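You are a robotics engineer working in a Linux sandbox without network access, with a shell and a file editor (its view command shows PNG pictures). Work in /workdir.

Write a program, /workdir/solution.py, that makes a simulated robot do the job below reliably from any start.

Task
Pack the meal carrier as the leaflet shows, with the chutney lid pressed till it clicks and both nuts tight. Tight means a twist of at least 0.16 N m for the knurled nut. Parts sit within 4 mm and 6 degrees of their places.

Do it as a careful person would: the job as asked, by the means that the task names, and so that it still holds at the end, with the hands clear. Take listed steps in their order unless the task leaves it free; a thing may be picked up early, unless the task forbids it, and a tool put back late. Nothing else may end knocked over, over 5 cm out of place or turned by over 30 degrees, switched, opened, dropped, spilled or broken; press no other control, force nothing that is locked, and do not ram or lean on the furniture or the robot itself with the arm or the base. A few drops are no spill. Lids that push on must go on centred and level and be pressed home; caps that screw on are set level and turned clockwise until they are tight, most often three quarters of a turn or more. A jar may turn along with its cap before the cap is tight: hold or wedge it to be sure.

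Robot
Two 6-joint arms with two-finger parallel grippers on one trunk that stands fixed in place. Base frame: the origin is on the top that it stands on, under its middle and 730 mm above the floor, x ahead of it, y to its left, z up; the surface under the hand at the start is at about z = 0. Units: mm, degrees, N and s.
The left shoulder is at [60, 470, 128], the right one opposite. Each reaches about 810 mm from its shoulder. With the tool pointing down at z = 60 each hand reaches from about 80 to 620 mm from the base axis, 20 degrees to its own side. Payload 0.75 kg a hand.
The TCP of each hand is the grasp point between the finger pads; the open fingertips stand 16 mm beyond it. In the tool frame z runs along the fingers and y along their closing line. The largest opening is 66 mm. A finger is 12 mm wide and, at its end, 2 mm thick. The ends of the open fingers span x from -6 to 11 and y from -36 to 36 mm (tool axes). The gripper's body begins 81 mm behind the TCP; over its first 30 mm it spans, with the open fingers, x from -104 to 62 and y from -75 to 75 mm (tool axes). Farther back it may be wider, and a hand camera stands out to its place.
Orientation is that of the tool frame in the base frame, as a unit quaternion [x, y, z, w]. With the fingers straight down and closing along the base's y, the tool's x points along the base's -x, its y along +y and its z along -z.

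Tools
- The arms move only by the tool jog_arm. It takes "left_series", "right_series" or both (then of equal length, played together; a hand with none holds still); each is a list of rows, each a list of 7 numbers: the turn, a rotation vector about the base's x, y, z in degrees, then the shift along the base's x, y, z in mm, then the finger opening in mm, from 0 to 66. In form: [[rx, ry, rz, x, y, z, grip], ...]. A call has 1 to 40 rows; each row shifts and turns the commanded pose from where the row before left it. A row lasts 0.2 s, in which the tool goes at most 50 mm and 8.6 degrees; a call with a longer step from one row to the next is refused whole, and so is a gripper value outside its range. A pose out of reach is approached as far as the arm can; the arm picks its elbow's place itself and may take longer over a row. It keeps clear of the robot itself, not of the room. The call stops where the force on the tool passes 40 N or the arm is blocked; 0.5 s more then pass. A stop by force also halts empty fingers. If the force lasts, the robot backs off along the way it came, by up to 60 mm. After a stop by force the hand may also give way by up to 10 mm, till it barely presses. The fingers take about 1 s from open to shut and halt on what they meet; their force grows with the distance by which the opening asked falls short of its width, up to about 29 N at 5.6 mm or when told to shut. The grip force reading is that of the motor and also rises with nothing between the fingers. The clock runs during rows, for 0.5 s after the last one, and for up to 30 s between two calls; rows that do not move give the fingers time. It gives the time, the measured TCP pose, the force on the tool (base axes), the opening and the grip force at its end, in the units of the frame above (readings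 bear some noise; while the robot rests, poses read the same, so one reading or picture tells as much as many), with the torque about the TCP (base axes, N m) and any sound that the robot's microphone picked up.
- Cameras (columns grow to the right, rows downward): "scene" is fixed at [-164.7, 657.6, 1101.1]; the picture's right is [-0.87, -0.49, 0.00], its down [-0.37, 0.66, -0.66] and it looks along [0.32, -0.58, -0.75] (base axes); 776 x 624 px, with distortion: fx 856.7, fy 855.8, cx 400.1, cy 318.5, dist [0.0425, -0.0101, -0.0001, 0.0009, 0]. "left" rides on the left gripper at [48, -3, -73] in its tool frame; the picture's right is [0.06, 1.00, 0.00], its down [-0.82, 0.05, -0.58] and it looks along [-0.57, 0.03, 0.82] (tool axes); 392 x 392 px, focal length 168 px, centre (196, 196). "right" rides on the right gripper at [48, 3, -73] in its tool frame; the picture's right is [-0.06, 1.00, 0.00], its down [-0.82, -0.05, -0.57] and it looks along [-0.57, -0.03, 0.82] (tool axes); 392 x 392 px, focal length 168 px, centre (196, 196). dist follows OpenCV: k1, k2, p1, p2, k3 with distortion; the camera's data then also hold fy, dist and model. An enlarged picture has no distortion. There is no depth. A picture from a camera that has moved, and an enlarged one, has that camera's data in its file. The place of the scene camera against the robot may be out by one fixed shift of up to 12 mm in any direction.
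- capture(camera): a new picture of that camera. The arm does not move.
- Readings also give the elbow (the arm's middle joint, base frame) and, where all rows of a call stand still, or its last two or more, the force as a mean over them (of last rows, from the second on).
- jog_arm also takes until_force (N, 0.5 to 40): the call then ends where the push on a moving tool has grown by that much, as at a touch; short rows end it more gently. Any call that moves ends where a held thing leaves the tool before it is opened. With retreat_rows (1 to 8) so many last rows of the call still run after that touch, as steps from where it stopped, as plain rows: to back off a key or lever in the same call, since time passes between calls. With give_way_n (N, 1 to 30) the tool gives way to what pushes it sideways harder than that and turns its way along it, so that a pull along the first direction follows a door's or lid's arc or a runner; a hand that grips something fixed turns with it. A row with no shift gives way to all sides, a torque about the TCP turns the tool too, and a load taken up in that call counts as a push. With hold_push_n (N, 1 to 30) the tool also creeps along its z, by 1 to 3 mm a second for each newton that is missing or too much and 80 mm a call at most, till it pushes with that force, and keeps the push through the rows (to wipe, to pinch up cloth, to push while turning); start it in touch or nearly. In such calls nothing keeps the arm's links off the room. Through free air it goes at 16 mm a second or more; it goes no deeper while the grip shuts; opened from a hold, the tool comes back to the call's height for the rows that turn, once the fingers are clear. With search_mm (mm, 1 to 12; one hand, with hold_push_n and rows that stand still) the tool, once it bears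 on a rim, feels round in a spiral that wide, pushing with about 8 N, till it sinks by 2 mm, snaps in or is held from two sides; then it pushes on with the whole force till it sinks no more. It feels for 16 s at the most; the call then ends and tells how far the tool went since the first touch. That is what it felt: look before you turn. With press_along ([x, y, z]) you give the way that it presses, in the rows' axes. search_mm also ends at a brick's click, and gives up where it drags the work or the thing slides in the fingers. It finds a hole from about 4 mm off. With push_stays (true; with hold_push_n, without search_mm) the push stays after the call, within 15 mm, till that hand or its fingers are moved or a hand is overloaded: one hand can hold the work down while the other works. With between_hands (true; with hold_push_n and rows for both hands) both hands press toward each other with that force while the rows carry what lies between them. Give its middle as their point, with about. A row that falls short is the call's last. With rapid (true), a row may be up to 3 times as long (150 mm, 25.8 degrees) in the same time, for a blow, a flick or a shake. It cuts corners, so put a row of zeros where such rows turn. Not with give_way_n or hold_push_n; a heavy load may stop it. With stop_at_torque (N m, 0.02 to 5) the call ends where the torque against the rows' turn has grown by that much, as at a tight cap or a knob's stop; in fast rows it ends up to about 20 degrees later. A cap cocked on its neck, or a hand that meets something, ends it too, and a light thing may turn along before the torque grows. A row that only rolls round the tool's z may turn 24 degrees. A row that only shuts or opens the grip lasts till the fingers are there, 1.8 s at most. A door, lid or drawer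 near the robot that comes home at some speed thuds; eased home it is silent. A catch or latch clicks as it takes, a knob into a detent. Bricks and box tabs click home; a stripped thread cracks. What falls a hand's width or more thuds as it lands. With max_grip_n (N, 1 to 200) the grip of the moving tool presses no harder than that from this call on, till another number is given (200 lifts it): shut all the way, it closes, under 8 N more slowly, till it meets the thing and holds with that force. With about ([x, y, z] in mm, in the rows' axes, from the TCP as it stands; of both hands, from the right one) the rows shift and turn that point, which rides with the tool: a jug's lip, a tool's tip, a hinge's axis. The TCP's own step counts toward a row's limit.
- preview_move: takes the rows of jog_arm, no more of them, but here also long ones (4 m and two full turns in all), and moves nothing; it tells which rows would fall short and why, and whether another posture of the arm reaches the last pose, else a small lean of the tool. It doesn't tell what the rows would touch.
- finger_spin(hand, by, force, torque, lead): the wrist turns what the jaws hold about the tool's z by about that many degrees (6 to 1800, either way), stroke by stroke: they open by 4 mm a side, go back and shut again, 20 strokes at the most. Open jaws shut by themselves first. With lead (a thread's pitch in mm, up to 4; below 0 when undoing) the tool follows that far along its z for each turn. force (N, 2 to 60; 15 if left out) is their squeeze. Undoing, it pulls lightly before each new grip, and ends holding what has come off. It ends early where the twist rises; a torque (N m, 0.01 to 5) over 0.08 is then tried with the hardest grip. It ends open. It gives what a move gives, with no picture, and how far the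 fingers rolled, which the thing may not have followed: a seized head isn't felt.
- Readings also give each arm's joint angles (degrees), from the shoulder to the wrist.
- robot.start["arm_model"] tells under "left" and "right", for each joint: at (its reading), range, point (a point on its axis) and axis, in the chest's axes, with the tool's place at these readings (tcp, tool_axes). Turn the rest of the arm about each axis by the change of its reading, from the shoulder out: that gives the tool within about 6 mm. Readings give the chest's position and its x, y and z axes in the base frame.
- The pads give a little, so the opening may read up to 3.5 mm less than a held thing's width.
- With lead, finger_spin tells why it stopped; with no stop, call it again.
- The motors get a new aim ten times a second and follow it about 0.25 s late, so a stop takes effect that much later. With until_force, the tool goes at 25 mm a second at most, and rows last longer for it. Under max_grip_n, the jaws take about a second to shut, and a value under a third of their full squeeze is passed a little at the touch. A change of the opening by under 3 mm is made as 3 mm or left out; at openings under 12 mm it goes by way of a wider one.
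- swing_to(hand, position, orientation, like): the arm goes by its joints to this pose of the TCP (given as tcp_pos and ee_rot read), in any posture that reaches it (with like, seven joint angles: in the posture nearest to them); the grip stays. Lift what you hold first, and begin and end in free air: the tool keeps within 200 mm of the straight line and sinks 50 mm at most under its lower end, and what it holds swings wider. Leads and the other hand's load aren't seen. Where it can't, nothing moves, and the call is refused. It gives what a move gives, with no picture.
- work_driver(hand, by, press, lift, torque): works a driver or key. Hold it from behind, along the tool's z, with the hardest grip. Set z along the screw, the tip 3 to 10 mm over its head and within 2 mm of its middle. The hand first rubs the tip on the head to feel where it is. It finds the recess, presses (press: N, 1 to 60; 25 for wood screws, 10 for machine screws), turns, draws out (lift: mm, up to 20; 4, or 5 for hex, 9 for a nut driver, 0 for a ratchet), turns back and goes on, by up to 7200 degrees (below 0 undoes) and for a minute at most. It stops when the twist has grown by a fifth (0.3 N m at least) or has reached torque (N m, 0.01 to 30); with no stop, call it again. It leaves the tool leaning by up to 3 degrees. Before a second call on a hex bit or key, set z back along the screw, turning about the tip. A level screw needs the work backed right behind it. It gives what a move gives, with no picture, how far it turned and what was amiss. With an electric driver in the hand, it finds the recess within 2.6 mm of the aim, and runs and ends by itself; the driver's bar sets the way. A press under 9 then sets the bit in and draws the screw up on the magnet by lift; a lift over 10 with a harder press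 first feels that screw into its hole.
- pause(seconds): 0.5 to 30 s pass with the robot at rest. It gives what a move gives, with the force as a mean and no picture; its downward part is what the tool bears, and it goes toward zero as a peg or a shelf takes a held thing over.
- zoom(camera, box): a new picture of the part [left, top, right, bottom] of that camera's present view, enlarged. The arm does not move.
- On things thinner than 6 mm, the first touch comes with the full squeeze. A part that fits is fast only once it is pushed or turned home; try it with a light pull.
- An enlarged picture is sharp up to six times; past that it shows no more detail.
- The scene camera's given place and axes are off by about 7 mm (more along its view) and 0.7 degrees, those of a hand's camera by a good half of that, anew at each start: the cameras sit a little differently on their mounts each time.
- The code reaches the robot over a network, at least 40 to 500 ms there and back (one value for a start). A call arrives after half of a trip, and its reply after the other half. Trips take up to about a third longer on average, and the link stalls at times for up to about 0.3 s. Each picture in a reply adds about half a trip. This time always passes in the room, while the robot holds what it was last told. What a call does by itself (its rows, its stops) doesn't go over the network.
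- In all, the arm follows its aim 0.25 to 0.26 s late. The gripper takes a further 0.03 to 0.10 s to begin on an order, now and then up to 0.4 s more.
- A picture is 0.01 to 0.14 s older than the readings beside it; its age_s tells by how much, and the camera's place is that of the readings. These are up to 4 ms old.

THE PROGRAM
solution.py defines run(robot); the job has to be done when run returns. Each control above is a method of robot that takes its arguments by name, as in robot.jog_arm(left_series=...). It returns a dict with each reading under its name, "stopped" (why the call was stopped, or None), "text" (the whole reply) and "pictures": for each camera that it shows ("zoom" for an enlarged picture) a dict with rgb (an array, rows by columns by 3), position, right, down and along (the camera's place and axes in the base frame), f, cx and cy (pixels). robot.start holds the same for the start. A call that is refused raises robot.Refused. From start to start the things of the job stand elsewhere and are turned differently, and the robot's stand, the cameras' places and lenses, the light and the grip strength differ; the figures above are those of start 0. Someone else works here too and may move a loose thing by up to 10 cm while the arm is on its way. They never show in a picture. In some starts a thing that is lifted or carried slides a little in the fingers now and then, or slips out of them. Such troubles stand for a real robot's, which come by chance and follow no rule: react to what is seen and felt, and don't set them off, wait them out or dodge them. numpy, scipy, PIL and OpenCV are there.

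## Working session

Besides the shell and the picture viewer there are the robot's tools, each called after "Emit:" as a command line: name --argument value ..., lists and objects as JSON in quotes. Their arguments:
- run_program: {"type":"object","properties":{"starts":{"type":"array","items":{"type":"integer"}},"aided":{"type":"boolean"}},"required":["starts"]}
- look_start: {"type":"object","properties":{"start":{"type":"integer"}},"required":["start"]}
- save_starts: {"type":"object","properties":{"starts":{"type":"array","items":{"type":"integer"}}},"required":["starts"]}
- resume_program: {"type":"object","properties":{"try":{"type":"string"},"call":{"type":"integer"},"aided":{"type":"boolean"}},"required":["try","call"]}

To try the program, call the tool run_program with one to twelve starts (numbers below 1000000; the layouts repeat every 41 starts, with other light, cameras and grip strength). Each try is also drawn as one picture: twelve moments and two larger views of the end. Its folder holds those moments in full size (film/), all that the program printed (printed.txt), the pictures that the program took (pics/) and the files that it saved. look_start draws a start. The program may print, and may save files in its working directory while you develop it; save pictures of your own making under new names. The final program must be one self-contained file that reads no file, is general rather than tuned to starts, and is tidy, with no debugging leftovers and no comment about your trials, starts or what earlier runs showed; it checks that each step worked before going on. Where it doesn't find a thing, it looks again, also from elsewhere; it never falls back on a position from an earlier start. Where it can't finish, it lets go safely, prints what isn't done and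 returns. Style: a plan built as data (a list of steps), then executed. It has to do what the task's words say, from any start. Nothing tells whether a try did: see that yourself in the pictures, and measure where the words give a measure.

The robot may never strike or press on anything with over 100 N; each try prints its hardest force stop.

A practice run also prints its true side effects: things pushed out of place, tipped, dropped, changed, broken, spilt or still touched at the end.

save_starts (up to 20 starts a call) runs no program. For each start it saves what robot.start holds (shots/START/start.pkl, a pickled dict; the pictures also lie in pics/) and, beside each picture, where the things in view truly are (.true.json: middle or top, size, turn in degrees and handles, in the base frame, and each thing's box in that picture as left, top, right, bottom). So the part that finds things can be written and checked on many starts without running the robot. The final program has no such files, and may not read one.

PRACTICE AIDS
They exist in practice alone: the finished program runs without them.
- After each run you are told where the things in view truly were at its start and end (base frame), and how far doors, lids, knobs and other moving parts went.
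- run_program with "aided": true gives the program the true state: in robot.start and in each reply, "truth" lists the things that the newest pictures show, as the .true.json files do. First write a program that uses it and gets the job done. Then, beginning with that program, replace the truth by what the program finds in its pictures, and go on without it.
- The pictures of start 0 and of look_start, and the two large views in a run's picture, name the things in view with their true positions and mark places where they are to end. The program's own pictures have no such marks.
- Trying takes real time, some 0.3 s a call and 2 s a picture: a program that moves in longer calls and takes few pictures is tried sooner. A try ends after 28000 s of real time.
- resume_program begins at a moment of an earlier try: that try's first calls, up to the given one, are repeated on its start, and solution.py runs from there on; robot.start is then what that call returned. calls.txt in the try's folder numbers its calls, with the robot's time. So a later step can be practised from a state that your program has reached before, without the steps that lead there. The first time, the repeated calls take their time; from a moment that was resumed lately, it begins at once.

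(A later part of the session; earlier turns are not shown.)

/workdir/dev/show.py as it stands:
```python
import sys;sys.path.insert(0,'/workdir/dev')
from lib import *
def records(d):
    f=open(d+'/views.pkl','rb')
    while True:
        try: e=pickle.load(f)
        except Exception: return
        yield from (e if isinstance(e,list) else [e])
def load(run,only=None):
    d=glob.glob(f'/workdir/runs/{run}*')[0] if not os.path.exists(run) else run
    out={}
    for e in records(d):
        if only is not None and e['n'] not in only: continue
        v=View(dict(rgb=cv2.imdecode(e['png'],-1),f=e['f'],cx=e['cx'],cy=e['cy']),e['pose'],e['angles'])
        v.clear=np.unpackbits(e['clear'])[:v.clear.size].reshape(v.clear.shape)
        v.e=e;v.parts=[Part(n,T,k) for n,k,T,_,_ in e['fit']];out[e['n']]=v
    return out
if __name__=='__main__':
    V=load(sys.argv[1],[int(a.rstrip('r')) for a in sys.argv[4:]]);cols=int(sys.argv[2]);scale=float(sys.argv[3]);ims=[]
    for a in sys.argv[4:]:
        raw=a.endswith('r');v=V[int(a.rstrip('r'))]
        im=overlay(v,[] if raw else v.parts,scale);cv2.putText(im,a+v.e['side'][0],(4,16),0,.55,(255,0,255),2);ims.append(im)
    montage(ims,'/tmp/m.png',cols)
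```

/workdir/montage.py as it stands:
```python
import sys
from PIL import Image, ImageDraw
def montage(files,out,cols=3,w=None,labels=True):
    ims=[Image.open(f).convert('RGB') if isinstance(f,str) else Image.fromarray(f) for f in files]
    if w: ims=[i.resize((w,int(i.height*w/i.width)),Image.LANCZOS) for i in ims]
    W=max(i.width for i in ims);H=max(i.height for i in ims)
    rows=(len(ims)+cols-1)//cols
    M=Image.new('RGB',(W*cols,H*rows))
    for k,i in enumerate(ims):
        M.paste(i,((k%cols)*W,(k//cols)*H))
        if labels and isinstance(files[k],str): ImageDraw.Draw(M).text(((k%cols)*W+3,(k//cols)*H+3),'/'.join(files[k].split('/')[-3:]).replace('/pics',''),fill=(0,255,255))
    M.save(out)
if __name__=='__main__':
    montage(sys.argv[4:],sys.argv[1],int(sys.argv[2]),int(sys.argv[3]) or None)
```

View /tmp/m1.png

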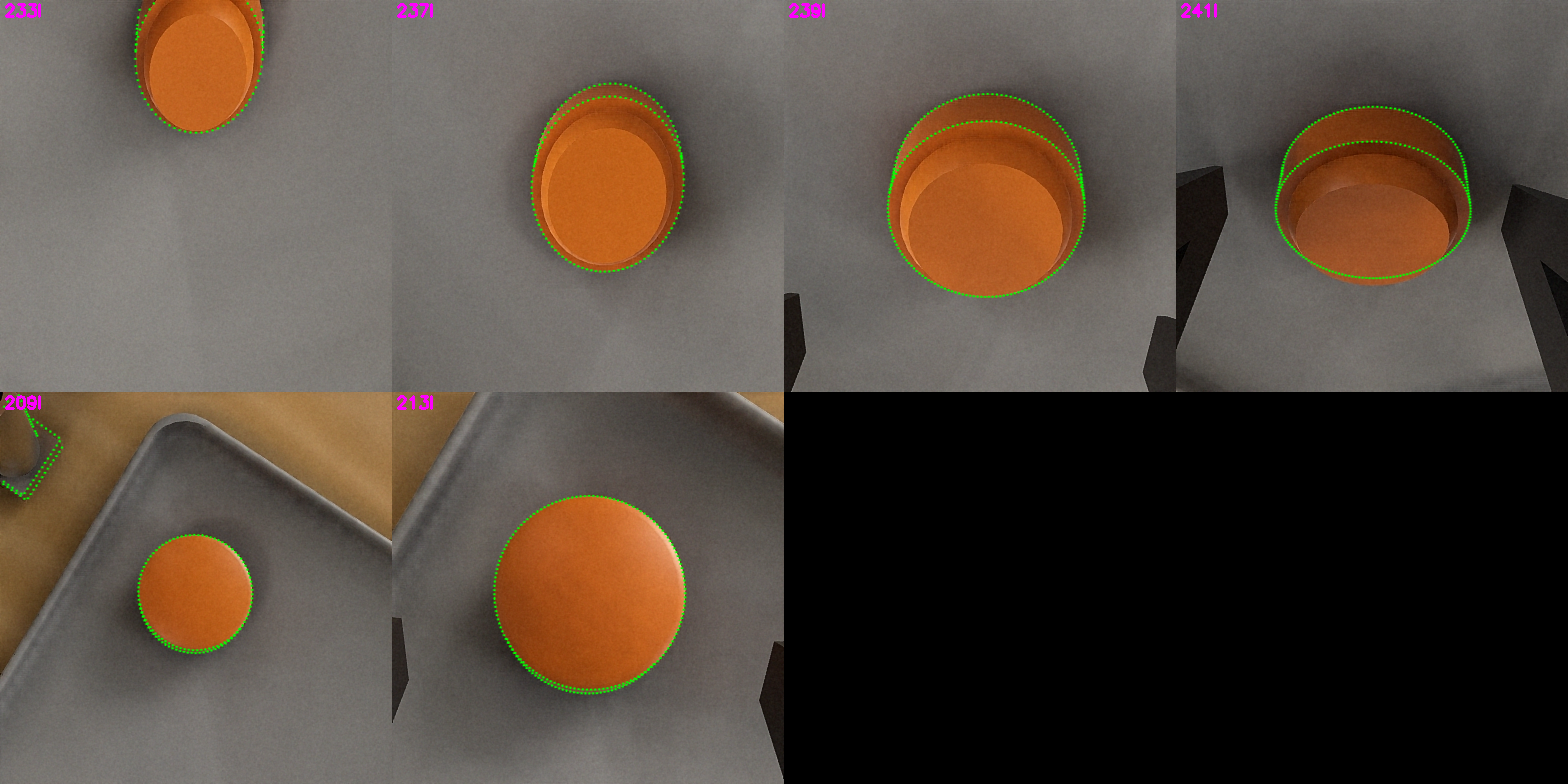

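View /tmp/m2.png

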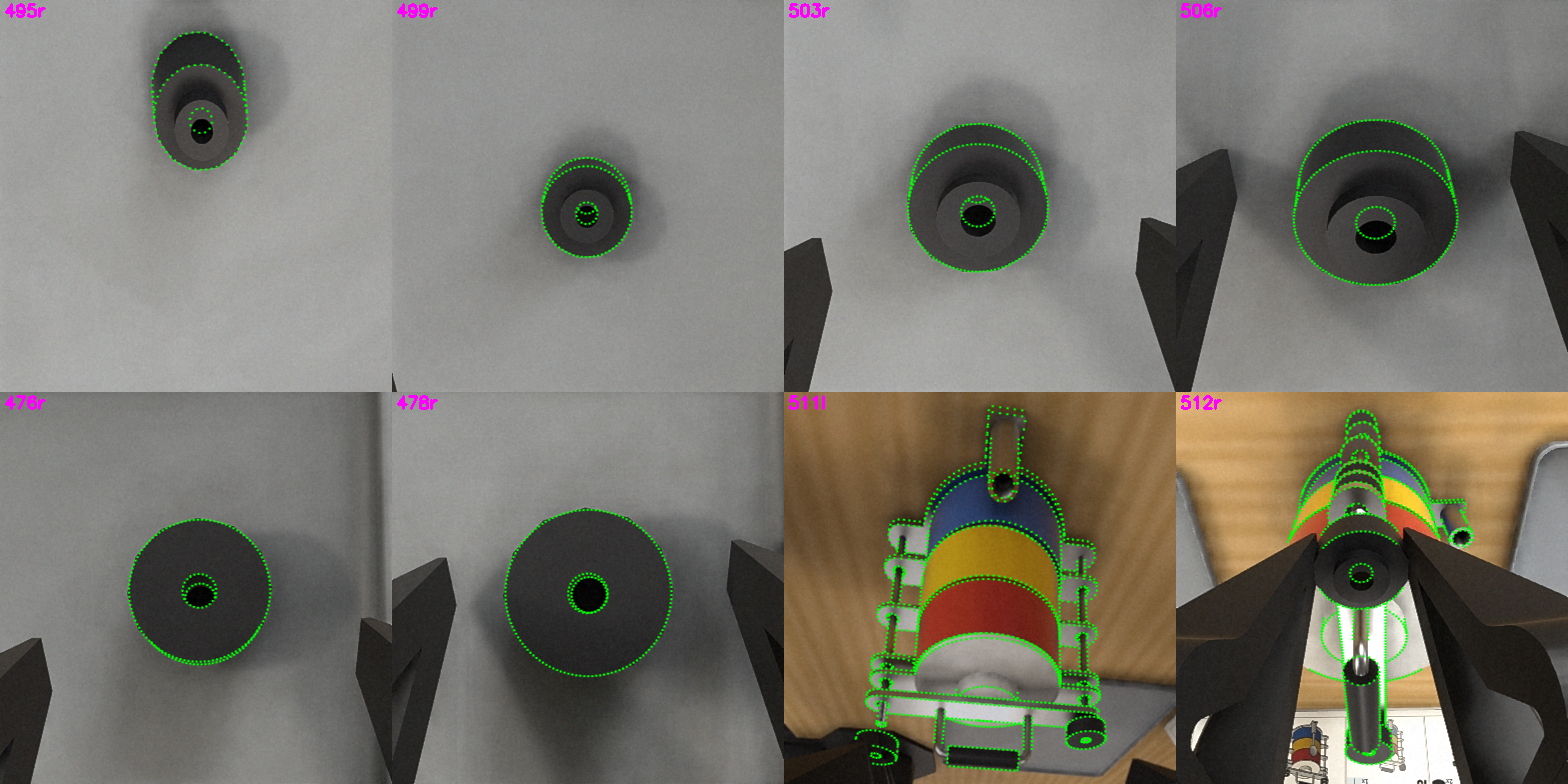

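```bash
cd /workdir && for s in 0 6; do grep -n "INJECT spoon" -A90 runs/018_start$s/log.txt | cut -c1-200 | grep -v "jog" | head -70; done
```

```text
933:INJECT spoon ('drop', (1, 0, 0), 15, 60, -30, 30)
935- #556 zoom left [144, 81, 242, 179] 
936-locate spoon True l:spoon=0.50/155 l:spoonstan=0.78/81 rot [ 0.2 -0.4 -0.8] mm [-0.   0.4 -0.3] at [421.  102.9   3.7] tilt [-0.4 -0.2] yaw -88.8
939-reach 2 calls within 2 miss [ 0.1  0.1 -0.5 -1. ] lean 0.1
940- #559 zoom left [145, 89, 243, 187] 
941-locate spoon True l:spoon=0.71/186 l:spoonstan=0.81/101 rot [-0.2 -0.  -0.2] mm [ 0.2 -0.   0.8] at [421.2 102.9   4.5] tilt [-0.5  0.1] yaw -89.0
943-reach 1 calls within 1.2 miss [-0.   0.5 -0.7  1.3] lean 0.1
944- #561 zoom left [131, 91, 258, 218] 
945-locate spoon True l:spoon=0.62/167 l:spoonstan=0.79/106 rot [-0.2  0.  -0.4] mm [-0.8 -0.3  0.6] at [420.5 102.6   5.2] tilt [-0.4  0.2] yaw -89.4
946-reach 0 calls within 1.2 miss [-0.5 -0.2 -0.6  1.9] lean 0.2
953-TROUBLE Trouble('injected')
954-RECOVER
958- #571 capture left 
959-detect spoon 1 False 0.7s  
960-sighting spoon 0.00  [([398.0, 60.0, 16.0], 102, -5.0)]
961-detect lying spoon 1 True 3.4s [405.6  70.3   4. ] tilt [0. 0.] yaw -6.8 
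962- #572 zoom left [133, 109, 231, 207] 
963-sighting lying spoon 0.52 [405.7  66.2   4. ] tilt [0. 0.] yaw -7.1 [([398.0, 60.0, 16.0], 102, -5.0)]
965- #574 capture left 
966-detect spoon 2 False 1.4s  
967-sighting spoon 0.00  [([398.0, 60.0, 16.0], 102, -5.0)]
968-detect lying spoon 2 True 10.4s [405.5  68.8   4. ] tilt [0. 0.] yaw -6.6 
969- #575 zoom left [59, 104, 157, 202] 
970-sighting lying spoon 0.51 [423.9  64.4   4. ] tilt [0. 0.] yaw -34.9 [([398.0, 60.0, 16.0], 102, -5.0)]
972- #577 capture left 
973-detect spoon 3 False 2.3s  
974-sighting spoon 0.00  [([398.0, 60.0, 16.0], 102, -5.0)]
975-detect lying spoon 3 False 15.0s  
976-sighting lying spoon 0.00  [([398.0, 60.0, 16.0], 102, -5.0)]
978- #579 capture left 
979-detect spoon 4 True 3.1s [421.1 102.2   4. ] tilt [0. 0.] yaw 179.9 err [23. 42.] 5
980- #580 zoom left [22, 0, 142, 120] 
981-sighting spoon 0.00  [([398.0, 60.0, 16.0], 102, -5.0)]
982-detect lying spoon 4 False 22.4s  
983-sighting lying spoon 0.00  [([398.0, 60.0, 16.0], 102, -5.0)]
986- #583 capture left 
987-detect spoon 5 True 4.3s [421.4 102.3   4. ] tilt [0. 0.] yaw -180.0 err [23. 42.] 5
988- #584 zoom left [201, 146, 299, 244] 
989-sighting spoon 0.00  [([398.0, 60.0, 16.0], 102, -5.0)]
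990-detect lying spoon 5 True 30.2s [471.6 210.6   4. ] tilt [0. 0.] yaw 179.7 
991- #585 zoom left [235, 53, 350, 168] 
992-sighting lying spoon 0.00  [([398.0, 60.0, 16.0], 102, -5.0)]
993-TROUBLE in recover Trouble('the spoon was not found')
994-RECOVER
997- #588 capture left 
998-detect spoon 1 True 0.7s [166.9 -25.9   4. ] tilt [0. 0.] yaw -108.1 err [-231.  -86.] 77
999- #589 zoom left [87, 165, 185, 263] 
1000-sighting spoon 0.00  [([398.0, 60.0, 16.0], 102, -5.0)]
1001-detect lying spoon 1 True 4.6s [166.1 282.8   4. ] tilt [0. 0.] yaw -179.4 
1002- #590 zoom left [14, 0, 145, 131] 
1003-sighting lying spoon 0.53 [164.  281.8   4. ] tilt [0. 0.] yaw -179.5 [([398.0, 60.0, 16.0], 102, -5.0)]
1005- #592 capture left 
1006-detect spoon 2 True 1.7s [166.9 -25.9   4. ] tilt [0. 0.] yaw -108.1 err [-231.  -86.] 77
1007- #593 zoom left [0, 0, 98, 98] 
1008-sighting spoon 0.00  [([398.0, 60.0, 16.0], 102, -5.0)]
1009-detect lying spoon 2 True 11.1s [471.6 141.7   4. ] tilt [0. 0.] yaw 1.4 
1010- #594 zoom left [99, 139, 197, 237] 
1011-sighting lying spoon 0.47 [479.  164.9   4. ] tilt [0. 0.] yaw -179.1 [([398.0, 60.0, 16.0], 102, -5.0)]
1013- #596 capture left 
1014-detect spoon 3 True 2.3s [166.9 -25.9   4. ] tilt [0. 0.] yaw -108.1 err [-231.  -86.] 77
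1015- #597 zoom left [0, 60, 98, 158] 
1016-sighting spoon 0.00  [([398.0, 60.0, 16.0], 102, -5.0)]
1017-detect lying spoon 3 True 18.1s [471.6 200.7   4. ] tilt [0. 0.] yaw 179.2 
1018- #598 zoom left [156, 129, 254, 227] 
1019-sighting lying spoon 0.45 [471.1 204.9   4. ] tilt [0. 0.] yaw -179.1 [([398.0, 60.0, 16.0], 102, -5.0)]
1021- #600 capture left 
1022-detect spoon 4 True 3.2s [166.9 -25.9   4. ] tilt [0. 0.] yaw -108.1 err [-231.  -86.] 77
1023- #601 zoom left [294, 0, 392, 98] 
1046:INJECT spoon ('drop', (0, 1, 0), 15, 60, -30, 30)
1048- #628 zoom left [147, 84, 245, 182] 
1049-locate spoon True l:spoon=0.72/154 l:spoonstan=0.82/88 rot [ 0.2 -0.2 -1.3] mm [0.  2.5 0.5] at [426.6 112.1   4.5] tilt [-0.2 -0.2] yaw -85.9
1054-reach 4 calls within 2 miss [ 0.1 -0.1  0.8  2.1] lean 0.2
1055- #633 zoom left [147, 90, 245, 188] 
1056-locate spoon True l:spoon=0.74/192 l:spoonstan=0.84/104 rot [-0.3  0.1  0.3] mm [-0.2 -0.3  0.4] at [426.4 111.8   4.9] tilt [-0.1  0. ] yaw -85.7
1058-reach 1 calls within 1.2 miss [-0.5  0.4 -1.  -0.2] lean 0.1
1059- #635 zoom left [131, 92, 262, 223] 
1060-locate spoon True l:spoon=0.74/171 l:spoonstan=0.87/104 rot [ 0.1 -0.2  0.4] mm [ 1.2 -0.6  0.1] at [427.6 111.1   5. ] tilt [-0.3 -0. ] yaw -85.2
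1062-reach 1 calls within 1.2 miss [ 0.2  0.7 -0.1 -0.2] lean 0.7
1069-TROUBLE Trouble('injected')
1070-RECOVER
1074- #646 capture left 
1075-detect spoon 1 True 0.9s [450.9 138.    4. ] tilt [0. 0.] yaw -89.7 err [ -9. -14.] -4
1076- #647 zoom left [211, 68, 309, 166] 
1077-sighting spoon 0.00  [([460.0, 152.0, 14.0], 84, -86.0)]
1078-detect lying spoon 1 True 3.8s [459.8 138.5   4. ] tilt [0. 0.] yaw 95.3 
1079- #648 zoom left [200, 41, 323, 164] 
1080-sighting lying spoon 0.55 [459.7 140.7   4. ] tilt [0. 0.] yaw 95.8 [([460.0, 152.0, 14.0], 84, -86.0)]
1082- #650 capture left 
1083-detect spoon 2 False 1.8s  
1084-sighting spoon 0.00  [([460.0, 152.0, 14.0], 84, -86.0)]
1085-detect lying spoon 2 True 11.7s [459.4 137.3   4. ] tilt [0. 0.] yaw 97.0 
1086- #651 zoom left [98, 130, 196, 228] 
1087-sighting lying spoon 0.49 [462.2 139.5   4. ] tilt [0. 0.] yaw 93.2 [([460.0, 152.0, 14.0], 84, -86.0)]
1089- #653 capture left 
1090-detect spoon 3 True 3.0s [444.  145.9   4. ] tilt [0. 0.] yaw -138.3 err [-16.  -6.] -52
1091- #654 zoom left [124, 153, 222, 251] 
1092-sighting spoon 0.00  [([460.0, 152.0, 14.0], 84, -86.0)]
1093-detect lying spoon 3 True 16.1s [459.7 137.3   4. ] tilt [0. 0.] yaw 96.8 
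1094- #655 zoom left [126, 131, 224, 229] 
1095-sighting lying spoon 0.55 [471.1 137.8   4. ] tilt [0. 0.] yaw 93.0 [([460.0, 152.0, 14.0], 84, -86.0)]
1097- #657 capture left 
1098-detect spoon 4 True 4.3s [427.2 109.9   4. ] tilt [0. 0.] yaw -29.9 err [-33. -42.] 56
1099- #658 zoom left [10, 0, 139, 129] 
1100-sighting spoon 0.50 [403.  133.7   4. ] tilt [0. 0.] yaw -177.5 [([460.0, 152.0, 14.0], 84, -86.0)]
1101-detect lying spoon 4 True 24.4s [459.9 137.7   4. ] tilt [0. 0.] yaw 95.8 
1102- #659 zoom left [39, 33, 157, 151] 
1103-sighting lying spoon 0.46 [455.6 136.9   4. ] tilt [0. 0.] yaw 97.2 [([460.0, 152.0, 14.0], 84, -86.0)]
1106- #662 capture left 
1107-detect spoon 5 True 5.9s [427.1 109.9   4. ] tilt [0. 0.] yaw -29.6 err [-33. -42.] 56
1108- #663 zoom left [205, 146, 303, 244] 
1109-sighting spoon 0.00  [([460.0, 152.0, 14.0], 84, -86.0)]
1110-detect lying spoon 5 True 30.6s [461.8 138.    4. ] tilt [0. 0.] yaw 97.8 
1111- #664 zoom left [222, 107, 321, 206] 
1112-sighting lying spoon 0.50 [461.2 136.8   4. ] tilt [0. 0.] yaw 91.5 [([460.0, 152.0, 14.0], 84, -86.0)]
1113-TROUBLE in recover Trouble('the spoon was not found')
1114-RECOVER
1117- #667 capture left 
1118-detect spoon 1 True 0.9s [143.7 -17.6   4. ] tilt [0. 0.] yaw -120.3 err [-316. -170.] -34
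1119- #668 zoom left [76, 163, 174, 261] 
1120-sighting spoon 0.61 [150.4 -21.    4. ] tilt [0. 0.] yaw -149.6 [([460.0, 152.0, 14.0], 84, -86.0)]
1121-detect lying spoon 1 True 4.5s [457.2 134.3   4. ] tilt [0. 0.] yaw 97.1 
1122- #669 zoom left [213, 97, 311, 195] 
1123-sighting lying spoon 0.50 [460.2 135.9   4. ] tilt [0. 0.] yaw 93.0 [([460.0, 152.0, 14.0], 84, -86.0)]
1124-=== STEP 15 put on spoon from call 669 cpu 260 wall 2356 rss 265
1126- #671 zoom left [145, 85, 243, 183] 
1127-locate spoon False l:spoon=0.32/96 l:spoonstan=0.11/22 rot [0. 0. 0.] mm [0. 0. 0.] at [150.4 -21.    4. ] tilt [0. 0.] yaw -149.6
1129- #673 capture left 
1130-detect spoon 1 True 0.5s [179.3  64.2   4. ] tilt [0. 0.] yaw -85.3 err [-281.  -88.] 1
1131- #674 zoom left [78, 0, 178, 100] 
1132-sighting spoon 0.00  [([460.0, 152.0, 14.0], 84, -86.0)]
1133-detect lying spoon 1 True 1.6s [175.7 117.9   4. ] tilt [0. 0.] yaw 18.9 
1134- #675 zoom left [37, 0, 178, 141] 
1135-sighting lying spoon 0.00  [([460.0, 152.0, 14.0], 84, -86.0)]
```

```bash
cd /workdir && python dev/show.py 018_start0 4 1.0 571r 572 572r 575r 556 559 574r 590 && cp /tmp/m.png /tmp/m1.png && python dev/show.py 018_start6 4 1.0 646r 648 648r 651r 655r 664r 668 659r && python montage.py /tmp/m3.png 1 1568 /tmp/m1.png /tmp/m.png
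```

```text
(no output)
```

View /tmp/m3.png

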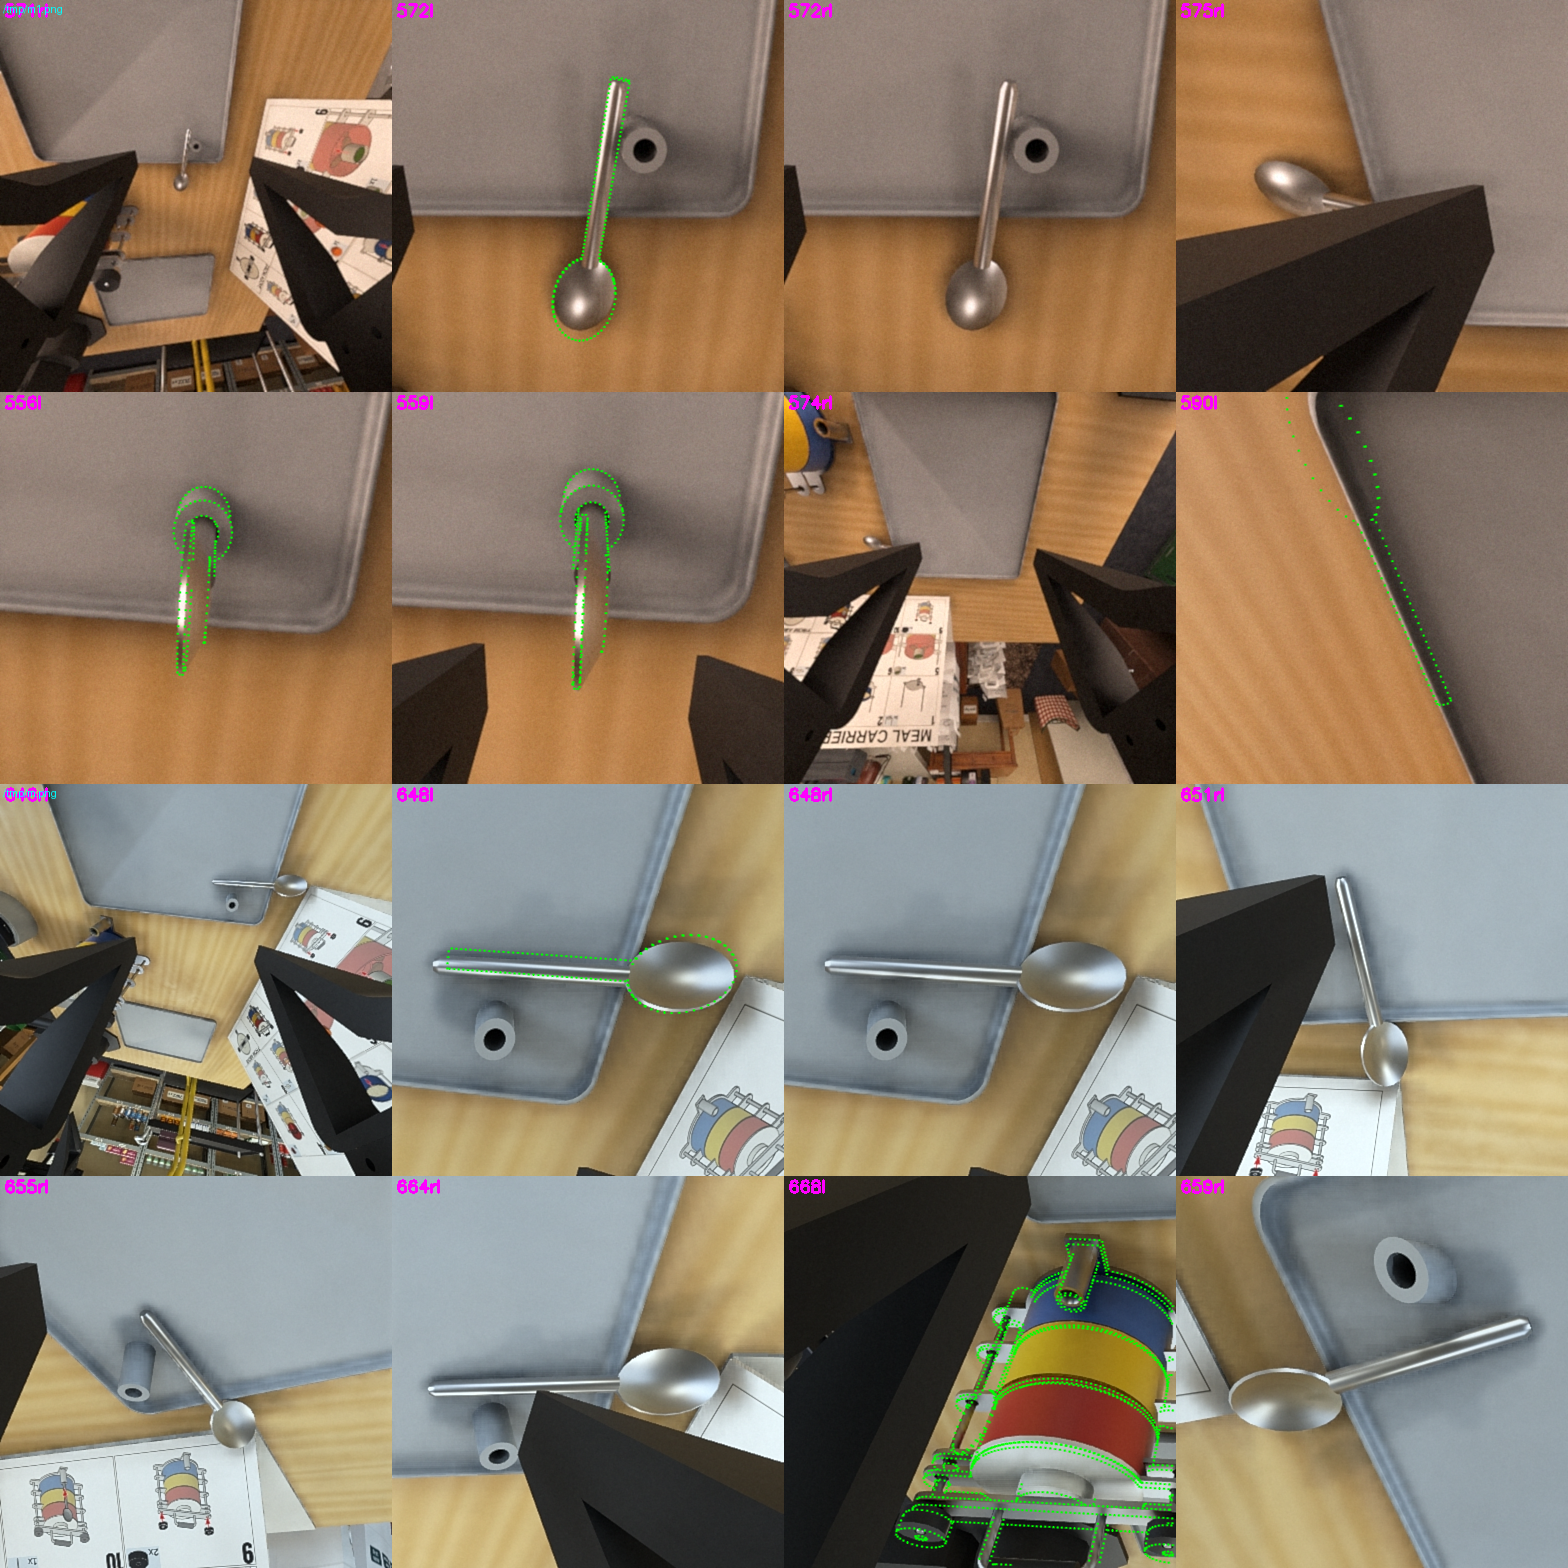

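```bash
cd /workdir && for d in runs/01[2-8]*; do last=$(grep "^=== STEP" $d/log.txt 2>/dev/null | tail -1 | cut -d' ' -f3); ev=$(awk '/^=== STEP/{s=$3" "$4" "$5" "$6" "$7} /STOP.*left the tool/{print s" |"}' $d/log.txt 2>/dev/null | tr '\n' ' '); echo "$d last=$last $ev"; done; grep -c TROUBLE runs/018*/log.txt; grep -h "TROUBLE" runs/018_start{14,15,17,18,19}/log.txt | cut -c1-150
```

```text
runs/012_start0 last=2 2 set out frame from | 
runs/012_start1 last=8 
runs/013_start1 last=10 
runs/014_start0 last=5 5 put on date tin | 
runs/014_start14 last=6 
runs/014_start2 last=5 
runs/014_start3 last=4 
runs/014_start4 last=4 
runs/014_start5 last=5 5 put on date tin | 
runs/014_start6 last=11 
runs/014_start9 last=13 
runs/015_start0 last=13 
runs/015_start14 last=13 12 screw on second nut | 
runs/015_start2 last=5 5 put on date tin | 
runs/015_start3 last=13 12 screw on second nut | 
runs/015_start6 last=13 12 screw on second nut | 
runs/016_start14 last= 
runs/016_start2 last= 
runs/016_start6 last= 
runs/017_start1 last=15 4 put on lentil tin | 
runs/017_start10 last=15 4 put on lentil tin | 
runs/017_start11 last=10 4 put on lentil tin | 10 put on handle from | 
runs/017_start12 last=15 
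runs/017_start2 last=15 9 put on carrier lid | 
runs/017_start4 last=15 
runs/017_start5 last=15 
runs/017_start7 last=15 
runs/017_start8 last=15 
runs/018_start0 last=15 
runs/018_start13 last=11 
runs/018_start14 last=15 
runs/018_start15 last=15 
runs/018_start16 last=8 
runs/018_start17 last=15 5 put on date tin | 
runs/018_start18 last=15 2 set out frame from | 
runs/018_start19 last=15 
runs/018_start3 last=13 
runs/018_start6 last=15 
runs/018_start0/log.txt:7
runs/018_start13/log.txt:6
runs/018_start14/log.txt:2
runs/018_start15/log.txt:1
runs/018_start16/log.txt:7
runs/018_start17/log.txt:3
runs/018_start18/log.txt:1
runs/018_start19/log.txt:0
runs/018_start3/log.txt:7
runs/018_start6/log.txt:7
TROUBLE Trouble('injected')
TROUBLE Trouble('injected')
TROUBLE Trouble('injected')
TROUBLE Trouble('the left arm was stopped (stopped in row 7 (left hand): the held thing left the tool; the commanded pose is now the measured one)')
TROUBLE Trouble('injected')
TROUBLE Trouble('injected')
TROUBLE Trouble('the right arm was stopped (stopped in row 14 (right hand): the held thing left the tool; the commanded pose is now the measured one)'
```

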